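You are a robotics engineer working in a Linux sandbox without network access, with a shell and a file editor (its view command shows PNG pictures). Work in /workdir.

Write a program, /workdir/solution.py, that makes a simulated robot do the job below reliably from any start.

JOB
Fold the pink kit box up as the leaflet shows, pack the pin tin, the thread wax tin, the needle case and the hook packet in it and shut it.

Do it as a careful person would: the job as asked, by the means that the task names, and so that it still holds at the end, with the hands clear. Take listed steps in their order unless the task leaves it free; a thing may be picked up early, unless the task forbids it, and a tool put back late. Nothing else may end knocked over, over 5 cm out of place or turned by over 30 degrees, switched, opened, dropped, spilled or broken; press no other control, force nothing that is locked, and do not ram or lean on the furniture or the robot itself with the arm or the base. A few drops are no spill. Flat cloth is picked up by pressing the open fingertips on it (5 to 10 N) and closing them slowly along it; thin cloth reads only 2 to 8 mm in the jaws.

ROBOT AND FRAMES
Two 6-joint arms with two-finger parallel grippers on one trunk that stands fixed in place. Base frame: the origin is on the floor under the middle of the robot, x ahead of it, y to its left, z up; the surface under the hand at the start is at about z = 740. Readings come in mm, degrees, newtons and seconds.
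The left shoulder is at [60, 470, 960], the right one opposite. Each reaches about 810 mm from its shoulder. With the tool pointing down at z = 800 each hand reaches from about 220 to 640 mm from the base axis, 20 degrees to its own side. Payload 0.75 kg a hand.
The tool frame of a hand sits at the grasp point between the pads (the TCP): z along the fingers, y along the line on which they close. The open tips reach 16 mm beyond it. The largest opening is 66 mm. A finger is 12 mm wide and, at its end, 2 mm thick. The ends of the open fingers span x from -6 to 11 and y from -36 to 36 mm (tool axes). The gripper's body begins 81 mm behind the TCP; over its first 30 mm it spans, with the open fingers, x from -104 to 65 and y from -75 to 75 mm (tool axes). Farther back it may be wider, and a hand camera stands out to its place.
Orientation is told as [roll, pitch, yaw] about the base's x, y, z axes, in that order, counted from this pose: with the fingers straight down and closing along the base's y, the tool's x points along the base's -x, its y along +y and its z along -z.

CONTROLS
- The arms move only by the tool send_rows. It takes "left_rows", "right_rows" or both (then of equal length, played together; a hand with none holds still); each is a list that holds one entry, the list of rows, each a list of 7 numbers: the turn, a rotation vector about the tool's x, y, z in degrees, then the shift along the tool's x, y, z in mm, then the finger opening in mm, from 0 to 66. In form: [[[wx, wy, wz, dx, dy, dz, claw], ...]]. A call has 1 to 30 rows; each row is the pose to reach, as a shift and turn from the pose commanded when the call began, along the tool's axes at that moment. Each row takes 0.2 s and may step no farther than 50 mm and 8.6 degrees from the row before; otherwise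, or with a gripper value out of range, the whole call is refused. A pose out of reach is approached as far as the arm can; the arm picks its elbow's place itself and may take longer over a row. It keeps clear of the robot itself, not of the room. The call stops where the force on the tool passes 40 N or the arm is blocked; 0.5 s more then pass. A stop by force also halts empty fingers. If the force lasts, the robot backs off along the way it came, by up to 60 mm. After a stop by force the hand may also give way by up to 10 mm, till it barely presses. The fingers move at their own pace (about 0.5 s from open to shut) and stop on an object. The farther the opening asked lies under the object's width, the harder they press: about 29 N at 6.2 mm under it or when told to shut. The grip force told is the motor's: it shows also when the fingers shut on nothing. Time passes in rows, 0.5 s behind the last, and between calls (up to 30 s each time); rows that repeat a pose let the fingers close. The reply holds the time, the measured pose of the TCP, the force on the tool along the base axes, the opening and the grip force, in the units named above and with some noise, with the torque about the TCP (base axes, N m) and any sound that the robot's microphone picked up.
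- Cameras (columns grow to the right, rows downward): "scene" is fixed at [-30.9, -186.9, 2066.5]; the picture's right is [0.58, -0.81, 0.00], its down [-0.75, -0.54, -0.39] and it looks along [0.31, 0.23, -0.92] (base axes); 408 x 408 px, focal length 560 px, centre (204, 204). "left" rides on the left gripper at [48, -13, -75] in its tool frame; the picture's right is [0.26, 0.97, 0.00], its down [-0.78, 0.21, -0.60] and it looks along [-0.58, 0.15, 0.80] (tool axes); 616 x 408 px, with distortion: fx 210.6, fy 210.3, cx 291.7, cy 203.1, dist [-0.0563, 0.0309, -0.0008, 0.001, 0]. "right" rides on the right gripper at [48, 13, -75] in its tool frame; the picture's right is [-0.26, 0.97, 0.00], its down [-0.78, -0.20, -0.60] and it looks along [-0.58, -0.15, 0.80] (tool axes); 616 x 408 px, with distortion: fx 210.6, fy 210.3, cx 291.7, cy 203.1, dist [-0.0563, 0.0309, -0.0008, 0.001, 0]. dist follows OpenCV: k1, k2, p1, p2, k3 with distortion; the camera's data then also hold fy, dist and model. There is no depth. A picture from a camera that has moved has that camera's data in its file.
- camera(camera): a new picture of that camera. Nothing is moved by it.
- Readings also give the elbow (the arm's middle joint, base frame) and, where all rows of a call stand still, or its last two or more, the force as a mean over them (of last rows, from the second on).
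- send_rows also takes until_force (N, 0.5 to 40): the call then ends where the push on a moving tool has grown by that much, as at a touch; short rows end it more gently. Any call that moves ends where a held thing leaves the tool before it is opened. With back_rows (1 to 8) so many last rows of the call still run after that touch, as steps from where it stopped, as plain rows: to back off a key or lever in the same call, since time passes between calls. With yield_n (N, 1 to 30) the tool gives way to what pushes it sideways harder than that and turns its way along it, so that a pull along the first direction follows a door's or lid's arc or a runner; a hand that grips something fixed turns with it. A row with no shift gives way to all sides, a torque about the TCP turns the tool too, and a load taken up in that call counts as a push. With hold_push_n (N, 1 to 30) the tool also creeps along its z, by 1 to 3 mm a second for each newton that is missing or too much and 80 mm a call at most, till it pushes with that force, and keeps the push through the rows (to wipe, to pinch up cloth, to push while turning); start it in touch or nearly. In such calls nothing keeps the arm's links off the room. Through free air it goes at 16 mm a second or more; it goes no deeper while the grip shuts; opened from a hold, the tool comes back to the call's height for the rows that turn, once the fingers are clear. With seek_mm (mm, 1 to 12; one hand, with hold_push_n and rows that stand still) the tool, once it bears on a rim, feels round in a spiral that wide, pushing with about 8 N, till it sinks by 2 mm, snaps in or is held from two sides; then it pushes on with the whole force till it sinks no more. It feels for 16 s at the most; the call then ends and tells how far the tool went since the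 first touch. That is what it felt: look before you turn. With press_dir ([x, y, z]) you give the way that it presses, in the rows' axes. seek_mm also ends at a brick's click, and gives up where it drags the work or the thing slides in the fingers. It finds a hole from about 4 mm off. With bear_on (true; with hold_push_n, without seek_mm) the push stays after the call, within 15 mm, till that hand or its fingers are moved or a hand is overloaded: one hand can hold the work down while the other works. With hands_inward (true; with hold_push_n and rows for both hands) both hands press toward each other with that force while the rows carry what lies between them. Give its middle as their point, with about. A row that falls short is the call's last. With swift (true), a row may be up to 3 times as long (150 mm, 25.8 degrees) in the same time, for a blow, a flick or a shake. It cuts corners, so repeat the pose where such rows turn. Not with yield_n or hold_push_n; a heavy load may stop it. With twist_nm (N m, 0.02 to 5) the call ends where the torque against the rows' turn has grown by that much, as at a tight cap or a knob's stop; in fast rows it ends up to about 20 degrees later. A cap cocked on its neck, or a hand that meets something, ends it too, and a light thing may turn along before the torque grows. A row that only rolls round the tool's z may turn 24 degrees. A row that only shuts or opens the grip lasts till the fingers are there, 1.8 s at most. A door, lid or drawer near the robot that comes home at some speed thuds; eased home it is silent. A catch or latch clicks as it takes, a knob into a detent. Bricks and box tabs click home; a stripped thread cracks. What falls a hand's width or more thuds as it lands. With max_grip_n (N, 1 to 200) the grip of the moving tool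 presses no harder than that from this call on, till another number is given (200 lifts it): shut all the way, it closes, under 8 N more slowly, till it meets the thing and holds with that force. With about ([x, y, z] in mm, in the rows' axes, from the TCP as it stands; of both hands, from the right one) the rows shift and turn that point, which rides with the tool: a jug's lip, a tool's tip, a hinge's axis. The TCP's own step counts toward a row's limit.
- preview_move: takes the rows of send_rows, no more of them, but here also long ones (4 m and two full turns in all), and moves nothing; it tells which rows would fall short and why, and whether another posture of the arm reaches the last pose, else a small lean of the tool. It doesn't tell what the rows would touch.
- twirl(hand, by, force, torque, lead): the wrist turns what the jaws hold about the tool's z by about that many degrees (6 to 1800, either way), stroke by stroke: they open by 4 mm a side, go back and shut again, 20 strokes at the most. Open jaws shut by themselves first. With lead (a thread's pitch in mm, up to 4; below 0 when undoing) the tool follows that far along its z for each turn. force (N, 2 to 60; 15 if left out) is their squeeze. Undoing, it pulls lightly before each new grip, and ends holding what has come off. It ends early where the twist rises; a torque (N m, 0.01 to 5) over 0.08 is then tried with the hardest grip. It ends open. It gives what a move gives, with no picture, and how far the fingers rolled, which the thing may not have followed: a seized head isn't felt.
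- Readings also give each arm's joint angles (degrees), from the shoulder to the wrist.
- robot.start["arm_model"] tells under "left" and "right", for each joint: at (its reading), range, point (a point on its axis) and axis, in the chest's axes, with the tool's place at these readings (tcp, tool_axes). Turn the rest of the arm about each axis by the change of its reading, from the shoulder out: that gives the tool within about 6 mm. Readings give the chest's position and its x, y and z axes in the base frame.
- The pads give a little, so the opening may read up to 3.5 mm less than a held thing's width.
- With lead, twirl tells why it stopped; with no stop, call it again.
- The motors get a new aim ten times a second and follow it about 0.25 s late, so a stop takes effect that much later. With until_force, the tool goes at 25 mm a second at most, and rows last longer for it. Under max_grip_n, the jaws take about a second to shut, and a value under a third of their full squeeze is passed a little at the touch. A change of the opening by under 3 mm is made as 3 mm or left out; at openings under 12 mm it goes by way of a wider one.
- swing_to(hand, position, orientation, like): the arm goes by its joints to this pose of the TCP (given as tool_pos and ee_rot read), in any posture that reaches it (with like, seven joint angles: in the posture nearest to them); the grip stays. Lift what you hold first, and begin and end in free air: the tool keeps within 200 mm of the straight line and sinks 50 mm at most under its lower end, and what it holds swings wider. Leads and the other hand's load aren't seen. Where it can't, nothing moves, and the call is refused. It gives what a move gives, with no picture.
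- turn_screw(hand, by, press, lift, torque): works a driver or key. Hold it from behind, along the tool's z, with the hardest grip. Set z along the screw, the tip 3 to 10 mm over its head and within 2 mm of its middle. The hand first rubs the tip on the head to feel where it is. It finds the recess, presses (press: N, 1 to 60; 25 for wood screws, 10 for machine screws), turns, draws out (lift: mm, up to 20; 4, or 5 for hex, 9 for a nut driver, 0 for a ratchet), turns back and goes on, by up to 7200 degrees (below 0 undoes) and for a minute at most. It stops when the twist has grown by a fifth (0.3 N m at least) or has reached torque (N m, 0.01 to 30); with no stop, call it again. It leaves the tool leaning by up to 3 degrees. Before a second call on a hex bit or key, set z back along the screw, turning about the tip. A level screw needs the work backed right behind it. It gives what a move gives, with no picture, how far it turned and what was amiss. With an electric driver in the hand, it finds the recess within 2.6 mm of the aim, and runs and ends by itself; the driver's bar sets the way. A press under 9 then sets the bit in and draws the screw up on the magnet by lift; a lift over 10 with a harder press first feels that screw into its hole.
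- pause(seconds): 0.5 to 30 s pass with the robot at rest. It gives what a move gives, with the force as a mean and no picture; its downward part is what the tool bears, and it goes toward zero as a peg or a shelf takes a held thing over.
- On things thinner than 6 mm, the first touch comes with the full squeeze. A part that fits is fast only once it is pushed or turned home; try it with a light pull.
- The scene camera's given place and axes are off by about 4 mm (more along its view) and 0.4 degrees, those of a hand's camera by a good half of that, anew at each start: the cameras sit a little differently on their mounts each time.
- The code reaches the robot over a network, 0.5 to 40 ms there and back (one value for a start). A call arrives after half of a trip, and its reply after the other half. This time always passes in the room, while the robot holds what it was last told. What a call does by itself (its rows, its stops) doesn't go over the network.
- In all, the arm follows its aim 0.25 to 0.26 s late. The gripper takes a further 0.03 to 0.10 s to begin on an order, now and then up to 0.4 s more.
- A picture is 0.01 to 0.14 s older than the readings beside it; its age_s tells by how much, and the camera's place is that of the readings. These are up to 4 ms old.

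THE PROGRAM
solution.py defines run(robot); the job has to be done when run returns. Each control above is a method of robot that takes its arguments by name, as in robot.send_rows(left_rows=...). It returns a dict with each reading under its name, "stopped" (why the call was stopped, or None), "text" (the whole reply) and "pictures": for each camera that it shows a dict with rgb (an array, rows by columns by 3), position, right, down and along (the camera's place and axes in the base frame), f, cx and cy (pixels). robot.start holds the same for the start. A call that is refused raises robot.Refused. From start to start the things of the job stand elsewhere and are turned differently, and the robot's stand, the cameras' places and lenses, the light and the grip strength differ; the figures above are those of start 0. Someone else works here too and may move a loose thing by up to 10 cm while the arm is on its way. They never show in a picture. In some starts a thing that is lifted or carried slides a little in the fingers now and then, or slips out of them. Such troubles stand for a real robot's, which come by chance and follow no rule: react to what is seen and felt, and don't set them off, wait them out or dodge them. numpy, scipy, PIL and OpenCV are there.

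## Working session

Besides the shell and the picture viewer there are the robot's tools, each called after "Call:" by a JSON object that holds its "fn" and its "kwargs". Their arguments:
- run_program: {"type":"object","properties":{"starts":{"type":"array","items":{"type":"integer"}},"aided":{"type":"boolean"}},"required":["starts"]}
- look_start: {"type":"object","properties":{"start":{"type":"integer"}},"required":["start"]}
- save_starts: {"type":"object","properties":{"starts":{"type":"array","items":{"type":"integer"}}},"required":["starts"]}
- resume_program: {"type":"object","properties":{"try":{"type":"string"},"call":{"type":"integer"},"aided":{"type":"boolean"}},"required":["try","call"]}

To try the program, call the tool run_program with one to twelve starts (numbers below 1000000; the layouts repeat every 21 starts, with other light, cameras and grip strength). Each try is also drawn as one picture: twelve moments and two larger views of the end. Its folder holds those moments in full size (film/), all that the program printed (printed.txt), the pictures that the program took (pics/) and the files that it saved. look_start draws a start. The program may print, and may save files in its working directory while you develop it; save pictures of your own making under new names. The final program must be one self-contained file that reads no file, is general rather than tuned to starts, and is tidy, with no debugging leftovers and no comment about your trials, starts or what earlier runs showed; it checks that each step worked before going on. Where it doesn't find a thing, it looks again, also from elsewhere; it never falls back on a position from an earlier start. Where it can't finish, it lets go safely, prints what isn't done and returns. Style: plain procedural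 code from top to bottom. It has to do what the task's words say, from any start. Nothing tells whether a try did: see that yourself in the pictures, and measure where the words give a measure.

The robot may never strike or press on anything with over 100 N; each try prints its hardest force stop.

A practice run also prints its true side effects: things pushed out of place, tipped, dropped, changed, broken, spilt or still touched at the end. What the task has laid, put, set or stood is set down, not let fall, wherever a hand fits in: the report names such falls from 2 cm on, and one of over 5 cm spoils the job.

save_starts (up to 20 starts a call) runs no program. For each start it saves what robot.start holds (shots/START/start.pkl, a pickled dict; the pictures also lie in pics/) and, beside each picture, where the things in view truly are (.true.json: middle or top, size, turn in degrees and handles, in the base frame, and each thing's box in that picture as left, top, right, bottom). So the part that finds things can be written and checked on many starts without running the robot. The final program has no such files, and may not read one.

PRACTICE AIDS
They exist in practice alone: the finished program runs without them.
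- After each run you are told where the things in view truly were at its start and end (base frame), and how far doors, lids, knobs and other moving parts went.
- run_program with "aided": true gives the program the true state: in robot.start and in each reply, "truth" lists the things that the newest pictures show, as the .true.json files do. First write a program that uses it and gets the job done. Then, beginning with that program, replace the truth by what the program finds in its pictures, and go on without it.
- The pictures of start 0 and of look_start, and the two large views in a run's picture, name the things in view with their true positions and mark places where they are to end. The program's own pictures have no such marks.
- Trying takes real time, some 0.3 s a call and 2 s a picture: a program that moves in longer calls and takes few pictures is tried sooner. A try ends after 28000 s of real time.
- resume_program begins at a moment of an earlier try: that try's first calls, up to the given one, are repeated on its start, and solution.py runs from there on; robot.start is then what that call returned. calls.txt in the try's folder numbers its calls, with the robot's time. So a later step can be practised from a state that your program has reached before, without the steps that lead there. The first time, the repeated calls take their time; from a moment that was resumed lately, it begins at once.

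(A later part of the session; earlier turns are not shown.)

```bash
cd /workdir; cat src/f_pack.py src/g_close.py | grep -v "^$"
```

```text
# ---------------------------------------------------------------- packing
# Each notion's spot in the box leaves room for the fingers, the wings and the flap.
SPOTS = {"pin tin": (-31, -24, 90), "thread wax tin": (33, -27, 90), "needle case": (-37, 27, 0), "hook packet": (47, 25, 0)}
GENTLE_GRIP, GRIP_HEIGHT, OVER_WALLS = 12.0, 5.0, 66.0
def gripping(foot, spin, lean, claw):
    """The hand around a thing that stands at a point, closing across a heading and leaning along it."""
    R = leaning(spin, lean, spin)
    return tip_at(foot + UP * GRIP_HEIGHT + 6 * R[:, 2] * [1, 1, 0], R, 0, claw)
def picking(name, turned, lean):
    foot, yaw = state["things"][name]
    return gripping(foot, yaw + turned, lean, min(66, THINGS[name].width + 24))
def setting(name, turned, lean):
    x, y, yaw = SPOTS[name]
    return gripping(vec(x, y, CARD), yaw + turned, lean, THINGS[name].width)
def plan_packing(name):
    turns = range(0, 360, 180 if THINGS[name].length > THINGS[name].width else 30)
    options = [(abs(lean) / 3, (turned, flip, lean), [to_box(picking(name, turned, lean)), setting(name, flip, lean)])
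               for turned, flip, lean in product(turns, (0, 180), (0, -15, 15, -30, 30))]
    around = card_tree([creases()], [name, BOARD])
    return best(plan for hand in HANDS for plan in rate(hand, options, [(around, around), (around, FREE)], 1))
def holds_thing(hand, name):
    return abs(state["reply"][hand + "_gripper_width"] + 1 - THINGS[name].width) < 6
def pick_up(name):
    """Go over a notion until it is seen to be right under the hand, and lift it."""
    for _ in range(4):
        plan, foot = chosen(plan_packing(name)), state["things"][name][0]
        hand, (turned, _, lean), spin = plan.hand, plan.choice, state["things"][name][1] + plan.choice[0]
        park(other(hand))
        travel(hand, raised(picking(name, turned, lean), 60))
        if not find_things(look(hand), name):
            del state["things"][name]
            raise Mishap(f"the {name} is not where it was expected")
        if np.linalg.norm(state["things"][name][0] - foot) < 20:
            break
    turned += 180 * round((spin - turned - state["things"][name][1]) / 180)
    pose = picking(name, turned, lean)
    glide(hand, raised(pose, 40), raised(pose, 24))
    tell(hand, "above")
    move(hand, pose, step=8)
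    tell(hand, "down"); peek(hand)
    set_claw(hand, 0, GENTLE_GRIP)
    tell(hand, "shut")
    if holds_thing(hand, name):
        del state["things"][name]
        state["fallen"].add(name)
        move(hand, raised(aimed_pose(hand), OVER_WALLS))
    if not holds_thing(hand, name):
        raise Mishap(f"the {name} is not in the fingers")
    return plan, pose._replace(claw=0)
def seen_in_hand(view, hand, name, lean):
    """By how much a held thing sits off the fingertips, along them."""
    p, R = hand_pose(hand)[:2]
    spin = np.degrees(np.arctan2(-R[0, 1], R[1, 1]))
    usual = p - gripping(np.zeros(3), spin, lean, 0).p
    score, foot, _ = match_thing(view, name, usual, (30, 30), spin + np.arange(-6, 7, 3), 1)
    say("in hand", score, (foot - usual) @ rot_z(spin))
    return (foot - usual) @ rot_z(spin)[:, 0] * (score > 1)
def set_down(hand, pose, name):
    glide(hand, raised(pose, 50), raised(pose, 26))
    move(hand, raised(pose, 4), pose._replace(force=-3 * UP), step=6)
    tell(hand, "down")
    move(hand, pose)
    if holds_thing(hand, name):
        state["fallen"].discard(name)
    set_claw(hand, min(66, THINGS[name].width + 8))
    move(hand, raised(aimed_pose(hand), 80))
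def pack(name):
    plan, origin = pick_up(name)
    hand, (_, flip, lean) = plan.hand, plan.choice
    pose = setting(name, flip, lean)._replace(claw=0)
    try:
        travel(hand, from_box(raised(pose, OVER_WALLS + 8)))
        view = look(hand)
    except Mishap:
        if holds_thing(hand, name):
            travel(hand, raised(origin, OVER_WALLS))
            set_down(hand, origin, name)
        raise
    if not holds_thing(hand, name):
        raise Mishap(f"the {name} has slipped out")
    shift = rot_z(SPOTS[name][2] + flip)[:, 0] * seen_in_hand(view, hand, name, lean)
    set_down(hand, from_box(pose._replace(p=pose.p - shift)), name)
    box_was_touched()
    find_things(look(hand), name)
def is_packed(name):
    """Whether a notion lies in the box, out of the way of the wings and the flap; from then on it goes with the box."""
    if name in state["things"] and name not in state["fallen"]:
        (foot, yaw), (b, B) = state["things"][name], box_pose()
        corners = (footprint(name, yaw) + (foot - b)[:2]) @ B[:2, :2]
        say("packed?", name, corners.min(0), corners.max(0))
        if (abs(corners - [0, 3]) < [87, 62]).all():
            del state["things"][name]
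            state["packed"].add(name)
    return name in state["packed"]
# ---------------------------------------------------------------- shutting the lid
LID_HINGE, TUCKING, TUCKED, AJAR = 119.7, 148.0, 168.0, 172.0
LEVER = 48.0, 15.0
def lid_swing():
    return angle("back") + angle("lid")
def lid_shape(total):
    """Crease angles as the lid swings over: the back wall goes first, then the lid's own crease."""
    back = max(angle("back"), min(total - angle("lid"), np.interp(total - angle("lid"), [55, 100], [55, 90])))
    return creases({"back": back, "lid": total - back})
def swinging(s, skew, spin, total, gap=0, out=0):
    """Shut fingers come in from side s and lie behind the lid."""
    point, F = panel_point(lid_shape(total), "lid", (s * (66 + out), LID_HINGE + 100))
    R = rot_z(skew) @ turn([0, s * np.interp(total, [60, 160], [75, 40]), 0]) @ leaning(spin, 0, 0)
    edges = (finger_edges(0, 0) - TIP) @ R.T @ F
    sunk = edges[s * edges[:, 0] < 26, 2].max() + CARD / 2 + gap
    return Pose(point - F[:, 2] * sunk - R @ TIP, R, 0, F[:, 2] * 2 * (gap == 0))
def planted(x, flip, lean):
    """Both fingertips stand on the double wall, the hand leaning out to the front."""
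    R = turn([lean, 0, 0]) @ tool_axes(-UP, vec(flip, 0, 0))
    corner = min((vec(side, 0, 16) for side in (-2, 7.5)), key=lambda point: R[2] @ point)
    return Pose(vec(x, -67 + state["inset"], 51) - R @ corner, R, 34)
def plan_swing():
    totals = np.maximum(lid_swing(), (0, 0, 70, 100, 130, 180))
    options = [(abs(skew) / 10, (s, skew, spin), [swinging(s, skew, spin, total, 8, 50 * (k == 0)) for k, total in enumerate(totals)])
               for s, skew, spin in product((-1, 1), range(-30, 31, 15), range(0, 360, 90))]
    stands = [(abs(x) / 8, (x, flip), [planted(x, flip, lean)._replace(force=-12 * UP) for lean in LEVER])
              for x in range(-30, 31, 15) for flip in (-1, 1)]
    plans = []
    for hand in HANDS:
        works = rate(hand, options, [(card_tree([lid_shape(total)]), FREE) for total in totals], 8)
        for work, stand in product(works, rate(other(hand), stands, [(card_tree([lid_shape(TUCKING)]), FREE)] * 2, 10)):
            room = min(work.room, stand.room, 0.7 * gap_between(work.balls, stand.balls))
            plans.append(work._replace(worth=room - work.room + work.worth - stand.room + stand.worth, room=room, hold=stand.choice))
    return best(plans)
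def expect_lid(back, lid, flap):
    for name, value, spread in (("back", back, 4), ("lid", lid, 8), ("flap", flap, 8)):
        expect(name, value, spread)
    box_was_touched()
def shut_lid(plan):
    """One hand swings the lid over. The other holds the box down, and its sloping fingers steer the flap in."""
    hand, holder, start = plan.hand, other(plan.hand), min(lid_swing(), AJAR)
    def sweep(first, last, push=None):
        """Tells by how much the lid stays above the end of the sweep."""
        poses = [swinging(*plan.choice, total) for total in np.linspace(first, last, 2 + int((last - first) / 5))]
        stroke(hand, *(pose._replace(force=-push * UP) if push else pose for pose in poses), step=8)
        tell(hand, f"to {last}")
        return height_over_aim(hand)
    park()
    if start < TUCKED:
        land_on_wall(holder, planted(*plan.hold, LEVER[0]), -12 * UP)
    travel(hand, from_box(swinging(*plan.choice, start, 8, 50)))
    stroke(hand, swinging(*plan.choice, start, 8))
    if start < TUCKED:
        sweep(start, max(start, TUCKING)); peek(holder)
        stroke(holder, planted(*plan.hold, LEVER[1])._replace(force=-12 * UP), degrees=3); peek(holder)
        sweep(TUCKING, AJAR - 2, 4); peek(holder)
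        away = planted(*plan.hold, 35)
        stroke(holder, away._replace(force=-3 * UP), withdrawn(away, 50))
        state["hold", holder] = None
    if sweep(AJAR - 2, AJAR, 4) < 7 and (sweep(AJAR, 180, 5) < 0 or sweep(180, 180, 10) < 2):
        dwell(5)
        stroke(hand, swinging(*plan.choice, 180, 25), step=4)
        state["pressed"].add("lid")
        expect_lid(88, 92, 87)
    else:
        stroke(hand, *(swinging(*plan.choice, total, 8) for total in (160, 150, 140)), swinging(*plan.choice, 140, 8, 50))
        state["inset"] += 2.5
        expect_lid(82, 60, 70)
    park()
    look("scene")
```

Call:
{"fn": "run_program", "kwargs": {"starts": [2100,2101,2102,2103,2104,2105,2106,2107,2108,2109]}}

```text
start 2100: the program ran to its end; ended at 1075 s after 583 calls; force stops 0; side effects: none; picture: runs/094_start2100/film.png
truly, at the start (base frame, mm): pink kit box middle [385.0, -101.0, 741.0], turned 22.0 degrees; pin tin middle [511.0, 339.0, 757.0], turned -87.0 degrees; pink kit box inside top [384.0, -99.0, 743.0], turned 22.0 degrees; thread wax tin middle [516.0, 259.0, 757.0], turned -87.0 degrees; needle case middle [439.0, 295.0, 757.0], turned -83.0 degrees; hook packet middle [366.0, 290.0, 757.0], turned -92.0 degrees; pink kit box back wall middle [349.0, -12.0, 741.0], turned to -0.0 degrees (shut 90.0, open 0.0); pink kit box lid middle [315.0, 72.0, 741.0], turned to 0.0 degrees (shut 90.0, open 0.0); pink kit box left back ear middle [237.0, -58.0, 741.0], turned to 0.0 degrees (shut 90.0, open 0.0); pink kit box right back ear middle [460.0, 33.0, 741.0], turned to 0.0 degrees (shut 90.0, open 0.0); pink kit box left side middle [273.0, -146.0, 741.0], turned to 0.0 degrees (shut 90.0, open 0.0); pink kit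 box right side middle [497.0, -55.0, 741.0], turned to 0.0 degrees (shut 90.0, open 0.0); pink kit box left lid wing middle [211.0, 33.0, 741.0], turned to 0.0 degrees (shut 90.0, open 0.0); pink kit box right lid wing middle [415.0, 116.0, 741.0], turned to 0.0 degrees (shut 90.0, open 0.0); pink kit box front wall middle [421.0, -189.0, 741.0], turned to -0.0 degrees (shut 90.0, open 0.0); pink kit box wall top middle [431.0, -215.0, 741.0], turned to -0.0 degrees (shut 90.0, open 0.0)
truly, at the end (base frame, mm): pink kit box middle [364.0, 36.0, 741.0], turned -121.0 degrees; pink kit box inside top [366.0, 35.0, 743.0], turned -121.0 degrees; needle case middle [406.0, 56.0, 752.0], turned -122.0 degrees; hook packet middle [364.0, -15.0, 752.0], turned -120.0 degrees; notions board middle [444.0, 295.0, 744.0], turned -87.0 degrees; pink kit box wall top middle [305.0, 71.0, 790.0], turned to 87.8 degrees (shut 90.0, open 0.0); pink kit box left side middle [413.0, 119.0, 766.0], turned to 91.1 degrees (shut 90.0, open 0.0); pink kit box left lid wing middle [413.0, 111.0, 770.0], turned to 97.7 degrees (shut 90.0, open 0.0); pink kit box front wall middle [302.0, 73.0, 766.0], turned to 89.4 degrees (shut 90.0, open 0.0); pink kit box inner wall middle [308.0, 69.0, 766.0], turned to 91.4 degrees (shut 90.0, open 0.0); pink kit box lid flap middle [312.0, 67.0, 767.0], turned to 86.1 degrees (shut 90.0, open 0.0); pink kit box right side middle [315.0, -47.0, 766.0], turned to 89.6 degrees (shut 90.0, open 0.0); pink kit box right lid wing middle [322.0, -44.0, 770.0], turned to 95.2 degrees (shut 90.0, open 0.0); pink kit box lid middle [370.0, 32.0, 788.0], turned to 93.6 degrees (shut 90.0, open 0.0); pink kit box right back ear middle [388.0, -59.0, 766.0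], turned to 89.4 degrees (shut 90.0, open 0.0); pink kit box left back ear middle [458.0, 61.0, 765.0], turned to 89.5 degrees (shut 90.0, open 0.0)
truly, parts that move: pink kit box back wall turns from 90 (shut) to 0 (open) degrees: -0 at the start, -2.2 to 90.6 on the way, 87.5 at the end; pink kit box lid turns from 90 (shut) to 0 (open) degrees: 0 at the start, -0.2 to 93.6 on the way, 93.6 at the end; pink kit box left back ear turns from 90 (shut) to 0 (open) degrees: 0 at the start, -19.4 to 147.9 on the way, 89.5 at the end; pink kit box right back ear turns from 90 (shut) to 0 (open) degrees: 0 at the start, -7.3 to 140.2 on the way, 89.4 at the end; pink kit box left side turns from 90 (shut) to 0 (open) degrees: 0 at the start, 0 to 143.2 on the way, 91.1 at the end; pink kit box right side turns from 90 (shut) to 0 (open) degrees: 0 at the start, 0 to 138 on the way, 89.6 at the end; pink kit box left lid wing turns from 90 (shut) to 0 (open) degrees: 0 at the start, 0 to 168.1 on the way, 97.7 at the end; pink kit box right lid wing turns from 90 (shut) to 0 (open) degrees: 0 at the start, 0 to 164 on the way, 95.2 at the end
The box is folded, packed and shut.

start 2101: the program ran to its end; ended at 1046 s after 544 calls; force stops 0; side effects: none; picture: runs/094_start2101/film.png
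truly, at the start (base frame, mm): pink kit box middle [359.0, -128.0, 741.0], turned 3.0 degrees; pin tin middle [521.0, 308.0, 757.0], turned -95.0 degrees; pink kit box inside top [359.0, -126.0, 743.0], turned 3.0 degrees; thread wax tin middle [514.0, 228.0, 757.0], turned -95.0 degrees; needle case middle [443.0, 274.0, 757.0], turned -91.0 degrees; hook packet middle [370.0, 281.0, 757.0], turned -100.0 degrees; pink kit box back wall middle [354.0, -32.0, 741.0], turned to -0.0 degrees (shut 90.0, open 0.0); pink kit box left back ear middle [234.0, -39.0, 741.0], turned to 0.0 degrees (shut 90.0, open 0.0); pink kit box left side middle [239.0, -134.0, 741.0], turned to 0.0 degrees (shut 90.0, open 0.0); pink kit box lid middle [349.0, 58.0, 741.0], turned to 0.0 degrees (shut 90.0, open 0.0); pink kit box right back ear middle [474.0, -26.0, 741.0], turned to 0.0 degrees (shut 90.0, open 0.0); pink kit box right side middle [480.0, -121.0, 741.0], turned to 0.0 degrees (shut 90.0, open 0.0); pink kit box front wall middle [364.0, -223.0, 741.0], turned to -0.0 degrees (shut 90.0, open 0.0); pink kit box left lid wing middle [239.0, 55.0, 741.0], turned to 0.0 degrees (shut 90.0, open 0.0); notions board middle [448.0, 274.0, 744.0], turned -95.0 degrees; pink kit box wall top middle [366.0, -251.0, 741.0], turned to -0.0 degrees (shut 90.0, open 0.0)
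truly, at the end (base frame, mm): pink kit box middle [367.0, 31.0, 741.0], turned -121.0 degrees; pink kit box inside top [368.0, 30.0, 743.0], turned -121.0 degrees; needle case middle [411.0, 51.0, 752.0], turned -122.0 degrees; hook packet middle [362.0, -24.0, 752.0], turned -121.0 degrees; notions board middle [448.0, 274.0, 744.0], turned -95.0 degrees; pink kit box wall top middle [308.0, 66.0, 790.0], turned to 88.3 degrees (shut 90.0, open 0.0); pink kit box left side middle [417.0, 113.0, 766.0], turned to 91.0 degrees (shut 90.0, open 0.0); pink kit box left lid wing middle [418.0, 106.0, 769.0], turned to 93.9 degrees (shut 90.0, open 0.0); pink kit box front wall middle [306.0, 68.0, 766.0], turned to 89.4 degrees (shut 90.0, open 0.0); pink kit box inner wall middle [312.0, 64.0, 766.0], turned to 90.9 degrees (shut 90.0, open 0.0); pink kit box lid flap middle [315.0, 62.0, 765.0], turned to 85.2 degrees (shut 90.0, open 0.0); pink kit box right side middle [316.0, -52.0, 766.0], turned to 89.7 degrees (shut 90.0, open 0.0); pink kit box right lid wing middle [324.0, -49.0, 769.0], turned to 94.0 degrees (shut 90.0, open 0.0); pink kit box right back ear middle [389.0, -64.0, 766.0], turned to 89.4 degrees (shut 90.0, open 0.0); pink kit box lid middle [373.0, 27.0, 787.0], turned to 94.5 degrees (shut 90.0, open 0.0); pink kit box left back ear middle [461.0, 54.0, 765.0], turned to 89.5 degrees (shut 90.0, open 0.0)
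truly, parts that move: pink kit box back wall turns from 90 (shut) to 0 (open) degrees: -0 at the start, -1.3 to 90.6 on the way, 87.5 at the end; pink kit box left back ear turns from 90 (shut) to 0 (open) degrees: 0 at the start, -14.6 to 147.7 on the way, 89.5 at the end; pink kit box left side turns from 90 (shut) to 0 (open) degrees: 0 at the start, 0 to 141.5 on the way, 91 at the end; pink kit box lid turns from 90 (shut) to 0 (open) degrees: 0 at the start, -0.1 to 94.5 on the way, 94.5 at the end; pink kit box right back ear turns from 90 (shut) to 0 (open) degrees: 0 at the start, -3.8 to 141.6 on the way, 89.4 at the end; pink kit box right side turns from 90 (shut) to 0 (open) degrees: 0 at the start, 0 to 136.4 on the way, 89.7 at the end; pink kit box front wall turns from 90 (shut) to 0 (open) degrees: -0 at the start, -0 to 90.7 on the way, 89.4 at the end; pink kit box left lid wing turns from 90 (shut) to 0 (open) degrees: 0 at the start, 0 to 161.4 on the way, 93.9 at the end
The box is folded, packed and shut.

start 2102: the program ran to its end; ended at 898 s after 469 calls; force stops 0; side effects: none; picture: runs/094_start2102/film.png
truly, at the start (base frame, mm): pink kit box middle [396.0, -114.0, 741.0], turned -163.0 degrees; pin tin middle [515.0, 344.0, 757.0], turned -71.0 degrees; pink kit box inside top [397.0, -116.0, 743.0], turned -163.0 degrees; thread wax tin middle [541.0, 268.0, 757.0], turned -71.0 degrees; needle case middle [458.0, 282.0, 757.0], turned -67.0 degrees; hook packet middle [388.0, 258.0, 757.0], turned -76.0 degrees; pink kit box front wall middle [368.0, -23.0, 741.0], turned to -0.0 degrees (shut 90.0, open 0.0); pink kit box wall top middle [360.0, 3.0, 741.0], turned to -0.0 degrees (shut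 90.0, open 0.0); pink kit box inner wall middle [352.0, 29.0, 741.0], turned to -0.0 degrees (shut 90.0, open 0.0); pink kit box right front ear middle [252.0, -57.0, 741.0], turned to -0.0 degrees (shut 90.0, open 0.0); pink kit box right side middle [281.0, -150.0, 741.0], turned to 0.0 degrees (shut 90.0, open 0.0); notions board middle [462.0, 284.0, 744.0], turned -71.0 degrees; pink kit box left front ear middle [482.0, 14.0, 741.0], turned to -0.0 degrees (shut 90.0, open 0.0); pink kit box back wall middle [425.0, -206.0, 741.0], turned to -0.0 degrees (shut 90.0, open 0.0); pink kit box left side middle [511.0, -79.0, 741.0], turned to 0.0 degrees (shut 90.0, open 0.0); pink kit box right back ear middle [309.0, -241.0, 741.0], turned to 0.0 degrees (shut 90.0, open 0.0)
truly, at the end (base frame, mm): pink kit box middle [398.0, 58.0, 742.0], turned -157.0 degrees; pin tin middle [515.0, 344.0, 757.0], turned -71.0 degrees; pink kit box inside top [399.0, 57.0, 743.0], turned -157.0 degrees; thread wax tin middle [541.0, 268.0, 757.0], turned -71.0 degrees; needle case middle [458.0, 282.0, 757.0], turned -67.0 degrees; hook packet middle [388.0, 258.0, 757.0], turned -76.0 degrees; pink kit box wall top middle [360.0, 150.0, 783.0], turned to 56.8 degrees (shut 90.0, open 0.0); pink kit box inner wall middle [368.0, 132.0, 800.0], turned to 35.3 degrees (shut 90.0, open 0.0); notions board middle [462.0, 284.0, 744.0], turned -71.0 degrees; pink kit box front wall middle [365.0, 138.0, 761.0], turned to 52.1 degrees (shut 90.0, open 0.0); pink kit box right lid wing middle [369.0, -159.0, 742.0], turned to 0.5 degrees (shut 90.0, open 0.0); pink kit box right front ear middle [305.0, 98.0, 769.0], turned to 81.8 degrees (shut 90.0, open 0.0); pink kit box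 left front ear middle [437.0, 153.0, 770.0], turned to 81.4 degrees (shut 90.0, open 0.0); pink kit box lid flap middle [503.0, -193.0, 742.0], turned to 0.0 degrees (shut 90.0, open 0.0); pink kit box lid middle [470.0, -114.0, 742.0], turned to 0.0 degrees (shut 90.0, open 0.0); pink kit box right back ear middle [358.0, -34.0, 769.0], turned to 88.0 degrees (shut 90.0, open 0.0)
truly, parts that move: pink kit box front wall turns from 90 (shut) to 0 (open) degrees: -0 at the start, -2.9 to 90.6 on the way, 52.1 at the end; pink kit box wall top turns from 90 (shut) to 0 (open) degrees: -0 at the start, -0 to 99.4 on the way, 56.8 at the end; pink kit box inner wall turns from 90 (shut) to 0 (open) degrees: -0 at the start, -0 to 64.1 on the way, 35.3 at the end; pink kit box right front ear turns from 90 (shut) to 0 (open) degrees: -0 at the start, -16.3 to 141.8 on the way, 81.8 at the end; pink kit box right side turns from 90 (shut) to 0 (open) degrees: 0 at the start, 0 to 142.1 on the way, 82.8 at the end; pink kit box left front ear turns from 90 (shut) to 0 (open) degrees: -0 at the start, -4.7 to 141.4 on the way, 81.4 at the end; pink kit box back wall turns from 90 (shut) to 0 (open) degrees: -0 at the start, -1.8 to 0.8 on the way, -0 at the end; pink kit box left side turns from 90 (shut) to 0 (open) degrees: 0 at the start, 0 to 136.7 on the way, 79.7 at the end
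Stopped: the hands have no room. Not done: click the inner wall down; press the inner wall home; fold the back wall up; fold the lid's flap in; fold the lid's left wing in; fold the lid's right wing in; set the tray down; press the inner wall home; pack the pin tin; pack the thread wax tin; pack the needle case; pack the hook packet; shut the lid.

start 2103: the program ran to its end; ended at 1031 s after 588 calls; force stops 1, the hardest at 40 N; side effects: none; picture: runs/094_start2103/film.png
truly, at the start (base frame, mm): pink kit box middle [457.0, -120.0, 741.0], turned -1.0 degrees; pin tin middle [508.0, 326.0, 757.0], turned -84.0 degrees; pink kit box inside top [457.0, -118.0, 743.0], turned -1.0 degrees; thread wax tin middle [516.0, 247.0, 757.0], turned -84.0 degrees; needle case middle [437.0, 279.0, 757.0], turned -80.0 degrees; hook packet middle [365.0, 271.0, 757.0], turned -89.0 degrees; notions board middle [442.0, 279.0, 744.0], turned -84.0 degrees; pink kit box lid flap middle [461.0, 153.0, 741.0], turned to 0.0 degrees (shut 90.0, open 0.0); pink kit box left back ear middle [338.0, -23.0, 741.0], turned to 0.0 degrees (shut 90.0, open 0.0); pink kit box left side middle [337.0, -118.0, 741.0], turned to 0.0 degrees (shut 90.0, open 0.0); pink kit box left lid wing middle [350.0, 71.0, 741.0], turned to 0.0 degrees (shut 90.0, open 0.0); pink kit box lid middle [460.0, 67.0, 741.0], turned to 0.0 degrees (shut 90.0, open 0.0); pink kit box left front ear middle [336.0, -215.0, 741.0], turned to -0.0 degrees (shut 90.0, open 0.0); pink kit box back wall middle [459.0, -24.0, 741.0], turned to -0.0 degrees (shut 90.0, open 0.0); pink kit box right lid wing middle [570.0, 68.0, 741.0], turned to 0.0 degrees (shut 90.0, open 0.0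); pink kit box front wall middle [456.0, -215.0, 741.0], turned to -0.0 degrees (shut 90.0, open 0.0)
truly, at the end (base frame, mm): pink kit box middle [422.0, -122.0, 742.0], turned -19.0 degrees; pin tin middle [508.0, 326.0, 757.0], turned -84.0 degrees; pink kit box inside top [423.0, -120.0, 743.0], turned -19.0 degrees; thread wax tin middle [516.0, 247.0, 757.0], turned -84.0 degrees; needle case middle [437.0, 279.0, 757.0], turned -80.0 degrees; hook packet middle [365.0, 271.0, 757.0], turned -89.0 degrees; pink kit box wall top middle [390.0, -216.0, 783.0], turned to 57.7 degrees (shut 90.0, open 0.0); pink kit box inner wall middle [398.0, -195.0, 795.0], turned to 46.7 degrees (shut 90.0, open 0.0); pink kit box left front ear middle [331.0, -167.0, 770.0], turned to 81.9 degrees (shut 90.0, open 0.0); pink kit box front wall middle [395.0, -204.0, 761.0], turned to 52.0 degrees (shut 90.0, open 0.0); notions board middle [442.0, 279.0, 744.0], turned -84.0 degrees; pink kit box right front ear middle [467.0, -213.0, 770.0], turned to 81.9 degrees (shut 90.0, open 0.0); pink kit box left side middle [327.0, -90.0, 765.0], turned to 80.6 degrees (shut 90.0, open 0.0); pink kit box left lid wing middle [379.0, 93.0, 742.0], turned to 0.3 degrees (shut 90.0, open 0.0); pink kit box right side middle [518.0, -154.0, 765.0], turned to 80.6 degrees (shut 90.0, open 0.0); pink kit box lid flap middle [509.0, 136.0, 742.0], turned to 0.2 degrees (shut 90.0, open 0.0)
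truly, parts that move: pink kit box lid flap turns from 90 (shut) to 0 (open) degrees: 0 at the start, 0 to 0.2 on the way, 0.2 at the end; pink kit box left back ear turns from 90 (shut) to 0 (open) degrees: 0 at the start, -7.7 to 147.4 on the way, 85 at the end; pink kit box left side turns from 90 (shut) to 0 (open) degrees: 0 at the start, 0 to 138.3 on the way, 80.6 at the end; pink kit box left lid wing turns from 90 (shut) to 0 (open) degrees: 0 at the start, 0 to 0.3 on the way, 0.3 at the end; pink kit box lid turns from 90 (shut) to 0 (open) degrees: 0 at the start, 0 to 1.2 on the way, 0 at the end; pink kit box left front ear turns from 90 (shut) to 0 (open) degrees: -0 at the start, -7.7 to 142 on the way, 81.9 at the end; pink kit box back wall turns from 90 (shut) to 0 (open) degrees: -0 at the start, -1.5 to 0.9 on the way, -0 at the end; pink kit box right lid wing turns from 90 (shut) to 0 (open) degrees: 0 at the start, 0 to 0.1 on the way, 0.1 at the end
Stopped: the hands have no room. Not done: click the inner wall down; press the inner wall home; fold the back wall up; fold the lid's flap in; fold the lid's left wing in; fold the lid's right wing in; set the tray down; press the inner wall home; pack the pin tin; pack the thread wax tin; pack the needle case; pack the hook packet; shut the lid.

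start 2104: the program ran to its end; ended at 866 s after 444 calls; force stops 1, the hardest at 40 N; side effects: none; picture: runs/094_start2104/film.png
truly, at the start (base frame, mm): pink kit box middle [392.0, -108.0, 741.0], turned -177.0 degrees; pin tin middle [544.0, 319.0, 757.0], turned -87.0 degrees; pink kit box inside top [392.0, -109.0, 743.0], turned -177.0 degrees; thread wax tin middle [548.0, 239.0, 757.0], turned -87.0 degrees; needle case middle [471.0, 275.0, 757.0], turned -83.0 degrees; hook packet middle [398.0, 271.0, 757.0], turned -92.0 degrees; pink kit box front wall middle [386.0, -12.0, 741.0], turned to -0.0 degrees (shut 90.0, open 0.0); pink kit box wall top middle [385.0, 15.0, 741.0], turned to -0.0 degrees (shut 90.0, open 0.0); pink kit box inner wall middle [383.0, 42.0, 741.0], turned to -0.0 degrees (shut 90.0, open 0.0); pink kit box right front ear middle [266.0, -17.0, 741.0], turned to -0.0 degrees (shut 90.0, open 0.0); pink kit box right side middle [271.0, -115.0, 741.0], turned to 0.0 degrees (shut 90.0, open 0.0); pink kit box left front ear middle [507.0, -4.0, 741.0], turned to -0.0 degrees (shut 90.0, open 0.0); pink kit box left side middle [512.0, -101.0, 741.0], turned to 0.0 degrees (shut 90.0, open 0.0); pink kit box back wall middle [397.0, -203.0, 741.0], turned to -0.0 degrees (shut 90.0, open 0.0); pink kit box right back ear middle [277.0, -210.0, 741.0], turned to 0.0 degrees (shut 90.0, open 0.0); pink kit box left back ear middle [518.0, -196.0, 741.0], turned to 0.0 degrees (shut 90.0, open 0.0)
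truly, at the end (base frame, mm): pink kit box middle [388.0, -20.0, 741.0], turned -175.0 degrees; pin tin middle [544.0, 319.0, 757.0], turned -87.0 degrees; pink kit box inside top [388.0, -22.0, 743.0], turned -175.0 degrees; thread wax tin middle [548.0, 239.0, 757.0], turned -87.0 degrees; needle case middle [471.0, 275.0, 757.0], turned -83.0 degrees; hook packet middle [398.0, 271.0, 757.0], turned -92.0 degrees; pink kit box right lid wing middle [293.0, -218.0, 742.0], turned to 0.9 degrees (shut 90.0, open 0.0); pink kit box lid flap middle [410.0, -292.0, 742.0], turned to 0.1 degrees (shut 90.0, open 0.0); pink kit box lid middle [403.0, -206.0, 742.0], turned to -0.2 degrees (shut 90.0, open 0.0); notions board middle [476.0, 275.0, 744.0], turned -87.0 degrees; pink kit box right back ear middle [320.0, -95.0, 769.0], turned to 87.6 degrees (shut 90.0, open 0.0); pink kit box wall top middle [380.0, 79.0, 783.0], turned to 57.3 degrees (shut 90.0, open 0.0); pink kit box back wall middle [396.0, -116.0, 742.0], turned to 0.2 degrees (shut 90.0, open 0.0); pink kit box inner wall middle [381.0, 58.0, 799.0], turned to 36.7 degrees (shut 90.0, open 0.0); pink kit box left lid wing middle [513.0, -200.0, 742.0], turned to 1.3 degrees (shut 90.0, open 0.0); pink kit box right front ear middle [311.0, 46.0, 770.0], turned to 81.6 degrees (shut 90.0, open 0.0)
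truly, parts that move: pink kit box front wall turns from 90 (shut) to 0 (open) degrees: -0 at the start, -2.2 to 90.6 on the way, 52.3 at the end; pink kit box wall top turns from 90 (shut) to 0 (open) degrees: -0 at the start, -0 to 101.1 on the way, 57.3 at the end; pink kit box inner wall turns from 90 (shut) to 0 (open) degrees: -0 at the start, -0 to 68.2 on the way, 36.7 at the end; pink kit box right front ear turns from 90 (shut) to 0 (open) degrees: -0 at the start, -11.4 to 141.8 on the way, 81.6 at the end; pink kit box right side turns from 90 (shut) to 0 (open) degrees: 0 at the start, 0 to 140 on the way, 81.3 at the end; pink kit box left front ear turns from 90 (shut) to 0 (open) degrees: -0 at the start, -3.4 to 140.3 on the way, 81.1 at the end; pink kit box left side turns from 90 (shut) to 0 (open) degrees: 0 at the start, 0 to 136.1 on the way, 79.2 at the end; pink kit box back wall turns from 90 (shut) to 0 (open) degrees: -0 at the start, -1.2 to 1.5 on the way, 0.2 at the end
Stopped: stopped in row 8 (right hand): the force on the tool passed its limit at 40 N (the readings are from after the stop); the commanded pose is now the measured one. Not done: click the inner wall down; press the inner wall home; fold the back wall up; fold the lid's flap in; fold the lid's left wing in; fold the lid's right wing in; set the tray down; press the inner wall home; pack the pin tin; pack the thread wax tin; pack the needle case; pack the hook packet; shut the lid.

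start 2105: the program ran to its end; ended at 1196 s after 669 calls; force stops 2, the hardest at 41 N; side effects: none; picture: runs/094_start2105/film.png
truly, at the start (base frame, mm): pink kit box middle [356.0, -58.0, 741.0], turned 23.0 degrees; pin tin middle [505.0, 376.0, 757.0], turned -86.0 degrees; pink kit box inside top [355.0, -56.0, 743.0], turned 23.0 degrees; thread wax tin middle [511.0, 296.0, 757.0], turned -86.0 degrees; needle case middle [434.0, 330.0, 757.0], turned -82.0 degrees; hook packet middle [361.0, 325.0, 757.0], turned -91.0 degrees; pink kit box back wall middle [319.0, 31.0, 741.0], turned to -0.0 degrees (shut 90.0, open 0.0); pink kit box left back ear middle [208.0, -16.0, 741.0], turned to 0.0 degrees (shut 90.0, open 0.0); pink kit box left side middle [245.0, -104.0, 741.0], turned to 0.0 degrees (shut 90.0, open 0.0); pink kit box lid middle [284.0, 114.0, 741.0], turned to -0.0 degrees (shut 90.0, open 0.0); pink kit box left lid wing middle [181.0, 74.0, 741.0], turned to 0.0 degrees (shut 90.0, open 0.0); pink kit box front wall middle [393.0, -146.0, 741.0], turned to -0.0 degrees (shut 90.0, open 0.0); pink kit box left front ear middle [282.0, -194.0, 741.0], turned to -0.0 degrees (shut 90.0, open 0.0); pink kit box right back ear middle [430.0, 77.0, 741.0], turned to 0.0 degrees (shut 90.0, open 0.0); pink kit box right side middle [467.0, -11.0, 741.0], turned to 0.0 degrees (shut 90.0, open 0.0); pink kit box wall top middle [404.0, -171.0, 741.0], turned to -0.0 degrees (shut 90.0, open 0.0)
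truly, at the end (base frame, mm): pink kit box middle [367.0, 36.0, 741.0], turned -121.0 degrees; pink kit box inside top [368.0, 35.0, 743.0], turned -121.0 degrees; needle case middle [409.0, 53.0, 752.0], turned -120.0 degrees; hook packet middle [364.0, -18.0, 752.0], turned -122.0 degrees; notions board middle [438.0, 330.0, 744.0], turned -86.0 degrees; pink kit box wall top middle [308.0, 71.0, 790.0], turned to 87.6 degrees (shut 90.0, open 0.0); pink kit box left side middle [416.0, 119.0, 766.0], turned to 90.7 degrees (shut 90.0, open 0.0); pink kit box left lid wing middle [417.0, 112.0, 771.0], turned to 96.1 degrees (shut 90.0, open 0.0); pink kit box front wall middle [305.0, 73.0, 766.0], turned to 89.4 degrees (shut 90.0, open 0.0); pink kit box inner wall middle [311.0, 69.0, 766.0], turned to 91.6 degrees (shut 90.0, open 0.0); pink kit box lid flap middle [315.0, 67.0, 768.0], turned to 86.4 degrees (shut 90.0, open 0.0); pink kit box right lid wing middle [324.0, -45.0, 771.0], turned to 92.1 degrees (shut 90.0, open 0.0); pink kit box right side middle [318.0, -47.0, 766.0], turned to 90.2 degrees (shut 90.0, open 0.0); pink kit box right back ear middle [391.0, -58.0, 765.0], turned to 89.4 degrees (shut 90.0, open 0.0); pink kit box lid middle [373.0, 33.0, 789.0], turned to 93.2 degrees (shut 90.0, open 0.0); pink kit box left back ear middle [461.0, 61.0, 765.0], turned to 89.5 degrees (shut 90.0, open 0.0)
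truly, parts that move: pink kit box back wall turns from 90 (shut) to 0 (open) degrees: -0 at the start, -3.2 to 91 on the way, 87.4 at the end; pink kit box left back ear turns from 90 (shut) to 0 (open) degrees: 0 at the start, -16.7 to 145 on the way, 89.5 at the end; pink kit box left side turns from 90 (shut) to 0 (open) degrees: 0 at the start, 0 to 142.2 on the way, 90.7 at the end; pink kit box lid turns from 90 (shut) to 0 (open) degrees: -0 at the start, -0.2 to 93.3 on the way, 93.2 at the end; pink kit box left lid wing turns from 90 (shut) to 0 (open) degrees: 0 at the start, 0 to 165.7 on the way, 96.1 at the end; pink kit box front wall turns from 90 (shut) to 0 (open) degrees: -0 at the start, -0 to 90.7 on the way, 89.4 at the end; pink kit box left front ear turns from 90 (shut) to 0 (open) degrees: -0 at the start, -16.8 to 140.7 on the way, 89.6 at the end; pink kit box right back ear turns from 90 (shut) to 0 (open) degrees: 0 at the start, -6.4 to 144.3 on the way, 89.4 at the end
The box is folded, packed and shut.

start 2106: the program ran to its end; ended at 1571 s after 854 calls; force stops 0; side effects: none; picture: runs/094_start2106/film.png
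truly, at the start (base frame, mm): pink kit box middle [346.0, -118.0, 741.0], turned 162.0 degrees; pin tin middle [533.0, 315.0, 757.0], turned -92.0 degrees; pink kit box inside top [346.0, -120.0, 743.0], turned 162.0 degrees; thread wax tin middle [531.0, 235.0, 757.0], turned -92.0 degrees; needle case middle [457.0, 277.0, 757.0], turned -88.0 degrees; hook packet middle [384.0, 279.0, 757.0], turned -97.0 degrees; pink kit box front wall middle [376.0, -27.0, 741.0], turned to -0.0 degrees (shut 90.0, open 0.0); pink kit box wall top middle [385.0, -1.0, 741.0], turned to -0.0 degrees (shut 90.0, open 0.0); pink kit box right side middle [232.0, -80.0, 741.0], turned to -0.0 degrees (shut 90.0, open 0.0); pink kit box back wall middle [316.0, -209.0, 741.0], turned to -0.0 degrees (shut 90.0, open 0.0); pink kit box inner wall middle [393.0, 24.0, 741.0], turned to -0.0 degrees (shut 90.0, open 0.0); pink kit box right front ear middle [262.0, 12.0, 741.0], turned to -0.0 degrees (shut 90.0, open 0.0); pink kit box left side middle [461.0, -156.0, 741.0], turned to 0.0 degrees (shut 90.0, open 0.0); pink kit box left front ear middle [491.0, -64.0, 741.0], turned to -0.0 degrees (shut 90.0, open 0.0); pink kit box right back ear middle [202.0, -171.0, 741.0], turned to 0.0 degrees (shut 90.0, open 0.0); pink kit box left back ear middle [431.0, -247.0, 741.0], turned to 0.0 degrees (shut 90.0, open 0.0)
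truly, at the end (base frame, mm): pink kit box middle [369.0, 36.0, 741.0], turned -122.0 degrees; pink kit box inside top [371.0, 35.0, 743.0], turned -122.0 degrees; needle case middle [414.0, 50.0, 752.0], turned -123.0 degrees; hook packet middle [370.0, -16.0, 752.0], turned -122.0 degrees; notions board middle [462.0, 277.0, 744.0], turned -92.0 degrees; pink kit box wall top middle [311.0, 73.0, 789.0], turned to 92.8 degrees (shut 90.0, open 0.0); pink kit box left side middle [420.0, 118.0, 766.0], turned to 91.2 degrees (shut 90.0, open 0.0); pink kit box left lid wing middle [422.0, 111.0, 769.0], turned to 93.1 degrees (shut 90.0, open 0.0); pink kit box front wall middle [309.0, 75.0, 766.0], turned to 89.4 degrees (shut 90.0, open 0.0); pink kit box inner wall middle [315.0, 71.0, 766.0], turned to 86.4 degrees (shut 90.0, open 0.0); pink kit box lid flap middle [318.0, 68.0, 765.0], turned to 85.0 degrees (shut 90.0, open 0.0); pink kit box right side middle [318.0, -46.0, 766.0], turned to 89.7 degrees (shut 90.0, open 0.0); pink kit box right lid wing middle [325.0, -43.0, 769.0], turned to 92.8 degrees (shut 90.0, open 0.0); pink kit box right back ear middle [390.0, -59.0, 766.0], turned to 89.4 degrees (shut 90.0, open 0.0); pink kit box lid middle [375.0, 33.0, 787.0], turned to 94.7 degrees (shut 90.0, open 0.0); pink kit box left back ear middle [464.0, 58.0, 765.0], turned to 89.5 degrees (shut 90.0, open 0.0)
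truly, parts that move: pink kit box front wall turns from 90 (shut) to 0 (open) degrees: -0 at the start, -3.9 to 90.6 on the way, 89.4 at the end; pink kit box wall top turns from 90 (shut) to 0 (open) degrees: -0 at the start, -0.1 to 100.5 on the way, 92.8 at the end; pink kit box right side turns from 90 (shut) to 0 (open) degrees: -0 at the start, -0 to 139.2 on the way, 89.7 at the end; pink kit box back wall turns from 90 (shut) to 0 (open) degrees: -0 at the start, -1.9 to 90.7 on the way, 87.5 at the end; pink kit box inner wall turns from 90 (shut) to 0 (open) degrees: -0 at the start, -0 to 110.5 on the way, 86.4 at the end; pink kit box right front ear turns from 90 (shut) to 0 (open) degrees: -0 at the start, -9.8 to 141.6 on the way, 89.6 at the end; pink kit box left side turns from 90 (shut) to 0 (open) degrees: 0 at the start, 0 to 138 on the way, 91.2 at the end; pink kit box left front ear turns from 90 (shut) to 0 (open) degrees: -0 at the start, -7.3 to 141 on the way, 89.6 at the end
The box is folded, packed and shut.

start 2107: the program ran to its end; ended at 1146 s after 660 calls; force stops 1, the hardest at 40 N; side effects: none; picture: runs/094_start2107/film.png
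truly, at the start (base frame, mm): pink kit box middle [377.0, -102.0, 741.0], turned 12.0 degrees; pin tin middle [527.0, 326.0, 757.0], turned -95.0 degrees; pink kit box inside top [377.0, -100.0, 743.0], turned 12.0 degrees; thread wax tin middle [520.0, 247.0, 757.0], turned -95.0 degrees; needle case middle [449.0, 293.0, 757.0], turned -91.0 degrees; hook packet middle [376.0, 299.0, 757.0], turned -100.0 degrees; pink kit box back wall middle [357.0, -8.0, 741.0], turned to -0.0 degrees (shut 90.0, open 0.0); pink kit box left side middle [259.0, -127.0, 741.0], turned to 0.0 degrees (shut 90.0, open 0.0); pink kit box left back ear middle [239.0, -34.0, 741.0], turned to 0.0 degrees (shut 90.0, open 0.0); pink kit box front wall middle [398.0, -195.0, 741.0], turned to -0.0 degrees (shut 90.0, open 0.0); notions board middle [454.0, 293.0, 744.0], turned -95.0 degrees; pink kit box right side middle [495.0, -76.0, 741.0], turned to 0.0 degrees (shut 90.0, open 0.0); pink kit box wall top middle [403.0, -222.0, 741.0], turned to -0.0 degrees (shut 90.0, open 0.0); pink kit box left front ear middle [280.0, -223.0, 741.0], turned to -0.0 degrees (shut 90.0, open 0.0); pink kit box right back ear middle [475.0, 17.0, 741.0], turned to 0.0 degrees (shut 90.0, open 0.0); pink kit box lid middle [338.0, 80.0, 741.0], turned to 0.0 degrees (shut 90.0, open 0.0)
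truly, at the end (base frame, mm): pink kit box middle [402.0, -107.0, 742.0], turned -28.0 degrees; pin tin middle [527.0, 326.0, 757.0], turned -95.0 degrees; pink kit box inside top [403.0, -106.0, 743.0], turned -28.0 degrees; thread wax tin middle [520.0, 247.0, 757.0], turned -95.0 degrees; needle case middle [449.0, 293.0, 757.0], turned -91.0 degrees; hook packet middle [376.0, 299.0, 757.0], turned -100.0 degrees; pink kit box wall top middle [355.0, -195.0, 782.0], turned to 66.1 degrees (shut 90.0, open 0.0); pink kit box inner wall middle [366.0, -174.0, 794.0], turned to 40.5 degrees (shut 90.0, open 0.0); pink kit box front wall middle [361.0, -183.0, 761.0], turned to 51.8 degrees (shut 90.0, open 0.0); notions board middle [454.0, 293.0, 744.0], turned -95.0 degrees; pink kit box left front ear middle [305.0, -137.0, 769.0], turned to 82.0 degrees (shut 90.0, open 0.0); pink kit box right side middle [490.0, -154.0, 765.0], turned to 81.6 degrees (shut 90.0, open 0.0); pink kit box left lid wing middle [394.0, 112.0, 742.0], turned to 0.4 degrees (shut 90.0, open 0.0); pink kit box left side middle [314.0, -60.0, 765.0], turned to 81.8 degrees (shut 90.0, open 0.0); pink kit box lid flap middle [530.0, 133.0, 742.0], turned to 0.1 degrees (shut 90.0, open 0.0); pink kit box right back ear middle [501.0, -78.0, 769.0], turned to 81.4 degrees (shut 90.0, open 0.0)
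truly, parts that move: pink kit box back wall turns from 90 (shut) to 0 (open) degrees: -0 at the start, -1.1 to 3.4 on the way, -0 at the end; pink kit box left side turns from 90 (shut) to 0 (open) degrees: 0 at the start, 0 to 140.3 on the way, 81.8 at the end; pink kit box left back ear turns from 90 (shut) to 0 (open) degrees: 0 at the start, -12.1 to 147.4 on the way, 84.8 at the end; pink kit box front wall turns from 90 (shut) to 0 (open) degrees: -0 at the start, -0 to 90.5 on the way, 51.8 at the end; pink kit box right side turns from 90 (shut) to 0 (open) degrees: 0 at the start, 0 to 138.6 on the way, 81.6 at the end; pink kit box wall top turns from 90 (shut) to 0 (open) degrees: -0 at the start, -0 to 115.1 on the way, 66.1 at the end; pink kit box left front ear turns from 90 (shut) to 0 (open) degrees: -0 at the start, -12.1 to 142.1 on the way, 82 at the end; pink kit box right back ear turns from 90 (shut) to 0 (open) degrees: 0 at the start, -8.5 to 141.5 on the way, 81.4 at the end
Stopped: stopped in row 1 (left hand): the force on the tool passed its limit at 40 N (the readings are from after the stop); the commanded pose is now the measured one. Not done: click the inner wall down; press the inner wall home; fold the back wall up; fold the lid's flap in; fold the lid's left wing in; fold the lid's right wing in; set the tray down; press the inner wall home; pack the pin tin; pack the thread wax tin; pack the needle case; pack the hook packet; shut the lid.

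start 2108: the program ran to its end; ended at 1134 s after 614 calls; force stops 0; side effects: none; picture: runs/094_start2108/film.png
truly, at the start (base frame, mm): pink kit box middle [436.0, -94.0, 741.0], turned -12.0 degrees; pin tin middle [511.0, 331.0, 757.0], turned -89.0 degrees; pink kit box inside top [437.0, -92.0, 743.0], turned -12.0 degrees; thread wax tin middle [513.0, 251.0, 757.0], turned -89.0 degrees; needle case middle [437.0, 289.0, 757.0], turned -85.0 degrees; hook packet middle [364.0, 287.0, 757.0], turned -94.0 degrees; pink kit box left side middle [318.0, -70.0, 741.0], turned to 0.0 degrees (shut 90.0, open 0.0); pink kit box left back ear middle [338.0, 23.0, 741.0], turned to 0.0 degrees (shut 90.0, open 0.0); pink kit box back wall middle [456.0, 0.0, 741.0], turned to -0.0 degrees (shut 90.0, open 0.0); pink kit box left front ear middle [299.0, -165.0, 741.0], turned to -0.0 degrees (shut 90.0, open 0.0); pink kit box front wall middle [417.0, -188.0, 741.0], turned to -0.0 degrees (shut 90.0, open 0.0); pink kit box left lid wing middle [367.0, 113.0, 741.0], turned to 0.0 degrees (shut 90.0, open 0.0); pink kit box wall top middle [412.0, -215.0, 741.0], turned to -0.0 degrees (shut 90.0, open 0.0); pink kit box lid middle [474.0, 88.0, 741.0], turned to 0.0 degrees (shut 90.0, open 0.0); pink kit box inner wall middle [406.0, -241.0, 741.0], turned to 0.0 degrees (shut 90.0, open 0.0); pink kit box right side middle [555.0, -118.0, 741.0], turned to 0.0 degrees (shut 90.0, open 0.0)
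truly, at the end (base frame, mm): pink kit box middle [370.0, 35.0, 741.0], turned -121.0 degrees; pin tin middle [367.0, 72.0, 752.0], turned -120.0 degrees; pink kit box inside top [371.0, 34.0, 743.0], turned -121.0 degrees; needle case middle [413.0, 51.0, 752.0], turned -121.0 degrees; hook packet middle [370.0, -21.0, 752.0], turned -122.0 degrees; notions board middle [442.0, 289.0, 744.0], turned -89.0 degrees; pink kit box wall top middle [312.0, 71.0, 790.0], turned to 82.9 degrees (shut 90.0, open 0.0); pink kit box left side middle [420.0, 117.0, 766.0], turned to 91.6 degrees (shut 90.0, open 0.0); pink kit box left lid wing middle [421.0, 110.0, 770.0], turned to 94.8 degrees (shut 90.0, open 0.0); pink kit box front wall middle [309.0, 72.0, 766.0], turned to 89.4 degrees (shut 90.0, open 0.0); pink kit box inner wall middle [315.0, 69.0, 767.0], turned to 96.2 degrees (shut 90.0, open 0.0); pink kit box lid flap middle [319.0, 66.0, 768.0], turned to 86.3 degrees (shut 90.0, open 0.0); pink kit box right side middle [320.0, -48.0, 766.0], turned to 90.0 degrees (shut 90.0, open 0.0); pink kit box right lid wing middle [326.0, -45.0, 770.0], turned to 94.3 degrees (shut 90.0, open 0.0); pink kit box right back ear middle [392.0, -60.0, 765.0], turned to 89.4 degrees (shut 90.0, open 0.0); pink kit box lid middle [376.0, 31.0, 789.0], turned to 93.4 degrees (shut 90.0, open 0.0)
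truly, parts that move: pink kit box left side turns from 90 (shut) to 0 (open) degrees: 0 at the start, 0 to 140 on the way, 91.6 at the end; pink kit box left back ear turns from 90 (shut) to 0 (open) degrees: 0 at the start, -11.3 to 147.5 on the way, 87.9 at the end; pink kit box back wall turns from 90 (shut) to 0 (open) degrees: -0 at the start, -1.6 to 90.7 on the way, 87.4 at the end; pink kit box left front ear turns from 90 (shut) to 0 (open) degrees: -0 at the start, -11.3 to 141.2 on the way, 89.6 at the end; pink kit box front wall turns from 90 (shut) to 0 (open) degrees: -0 at the start, -0 to 91.5 on the way, 89.4 at the end; pink kit box left lid wing turns from 90 (shut) to 0 (open) degrees: 0 at the start, 0 to 163.6 on the way, 94.8 at the end; pink kit box wall top turns from 90 (shut) to 0 (open) degrees: -0 at the start, -0.4 to 85 on the way, 82.9 at the end; pink kit box lid turns from 90 (shut) to 0 (open) degrees: 0 at the start, -0.6 to 93.4 on the way, 93.4 at the end
The box is folded, packed and shut.

start 2109: the program ran to its end; ended at 1070 s after 570 calls; force stops 1, the hardest at 40 N; side effects: none; picture: runs/094_start2109/film.png
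truly, at the start (base frame, mm): pink kit box middle [448.0, -71.0, 741.0], turned 0.0 degrees; pin tin middle [528.0, 374.0, 757.0], turned -88.0 degrees; pink kit box inside top [448.0, -69.0, 743.0], turned 0.0 degrees; thread wax tin middle [532.0, 294.0, 757.0], turned -88.0 degrees; needle case middle [455.0, 331.0, 757.0], turned -84.0 degrees; hook packet middle [382.0, 328.0, 757.0], turned -93.0 degrees; pink kit box left side middle [328.0, -71.0, 741.0], turned to 0.0 degrees (shut 90.0, open 0.0); pink kit box left back ear middle [328.0, 25.0, 741.0], turned to 0.0 degrees (shut 90.0, open 0.0); notions board middle [460.0, 331.0, 744.0], turned -88.0 degrees; pink kit box left front ear middle [328.0, -168.0, 741.0], turned to -0.0 degrees (shut 90.0, open 0.0); pink kit box left lid wing middle [339.0, 119.0, 741.0], turned to 0.0 degrees (shut 90.0, open 0.0); pink kit box back wall middle [449.0, 25.0, 741.0], turned to -0.0 degrees (shut 90.0, open 0.0); pink kit box lid flap middle [449.0, 201.0, 741.0], turned to 0.0 degrees (shut 90.0, open 0.0); pink kit box front wall middle [448.0, -167.0, 741.0], turned to -0.0 degrees (shut 90.0, open 0.0); pink kit box lid middle [449.0, 115.0, 741.0], turned to 0.0 degrees (shut 90.0, open 0.0); pink kit box wall top middle [448.0, -194.0, 741.0], turned to -0.0 degrees (shut 90.0, open 0.0)
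truly, at the end (base frame, mm): pink kit box middle [377.0, 38.0, 741.0], turned -120.0 degrees; pink kit box inside top [378.0, 37.0, 743.0], turned -120.0 degrees; needle case middle [418.0, 57.0, 752.0], turned -119.0 degrees; hook packet middle [374.0, -16.0, 752.0], turned -121.0 degrees; notions board middle [460.0, 331.0, 744.0], turned -88.0 degrees; pink kit box wall top middle [317.0, 73.0, 790.0], turned to 88.8 degrees (shut 90.0, open 0.0); pink kit box left side middle [425.0, 121.0, 766.0], turned to 91.3 degrees (shut 90.0, open 0.0); pink kit box left lid wing middle [427.0, 114.0, 768.0], turned to 94.2 degrees (shut 90.0, open 0.0); pink kit box front wall middle [315.0, 75.0, 766.0], turned to 89.4 degrees (shut 90.0, open 0.0); pink kit box inner wall middle [321.0, 71.0, 766.0], turned to 90.4 degrees (shut 90.0, open 0.0); pink kit box lid flap middle [325.0, 69.0, 764.0], turned to 84.7 degrees (shut 90.0, open 0.0); pink kit box right side middle [328.0, -45.0, 766.0], turned to 89.9 degrees (shut 90.0, open 0.0); pink kit box right lid wing middle [335.0, -43.0, 768.0], turned to 91.2 degrees (shut 90.0, open 0.0); pink kit box right back ear middle [401.0, -56.0, 766.0], turned to 89.4 degrees (shut 90.0, open 0.0); pink kit box lid middle [383.0, 35.0, 787.0], turned to 95.0 degrees (shut 90.0, open 0.0); pink kit box left back ear middle [471.0, 63.0, 765.0], turned to 89.5 degrees (shut 90.0, open 0.0)
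truly, parts that move: pink kit box left side turns from 90 (shut) to 0 (open) degrees: 0 at the start, 0 to 140.8 on the way, 91.3 at the end; pink kit box left back ear turns from 90 (shut) to 0 (open) degrees: 0 at the start, -13 to 148 on the way, 89.5 at the end; pink kit box left front ear turns from 90 (shut) to 0 (open) degrees: -0 at the start, -13.1 to 141.9 on the way, 89.6 at the end; pink kit box left lid wing turns from 90 (shut) to 0 (open) degrees: 0 at the start, 0 to 161.6 on the way, 94.2 at the end; pink kit box back wall turns from 90 (shut) to 0 (open) degrees: -0 at the start, -1.2 to 90.8 on the way, 87.5 at the end; pink kit box lid flap turns from 90 (shut) to 0 (open) degrees: 0 at the start, 0 to 121.5 on the way, 84.7 at the end; pink kit box front wall turns from 90 (shut) to 0 (open) degrees: -0 at the start, -0.1 to 90.7 on the way, 89.4 at the end; pink kit box lid turns from 90 (shut) to 0 (open) degrees: 0 at the start, -0.2 to 95 on the way, 95 at the end
The box is folded, packed and shut.
```

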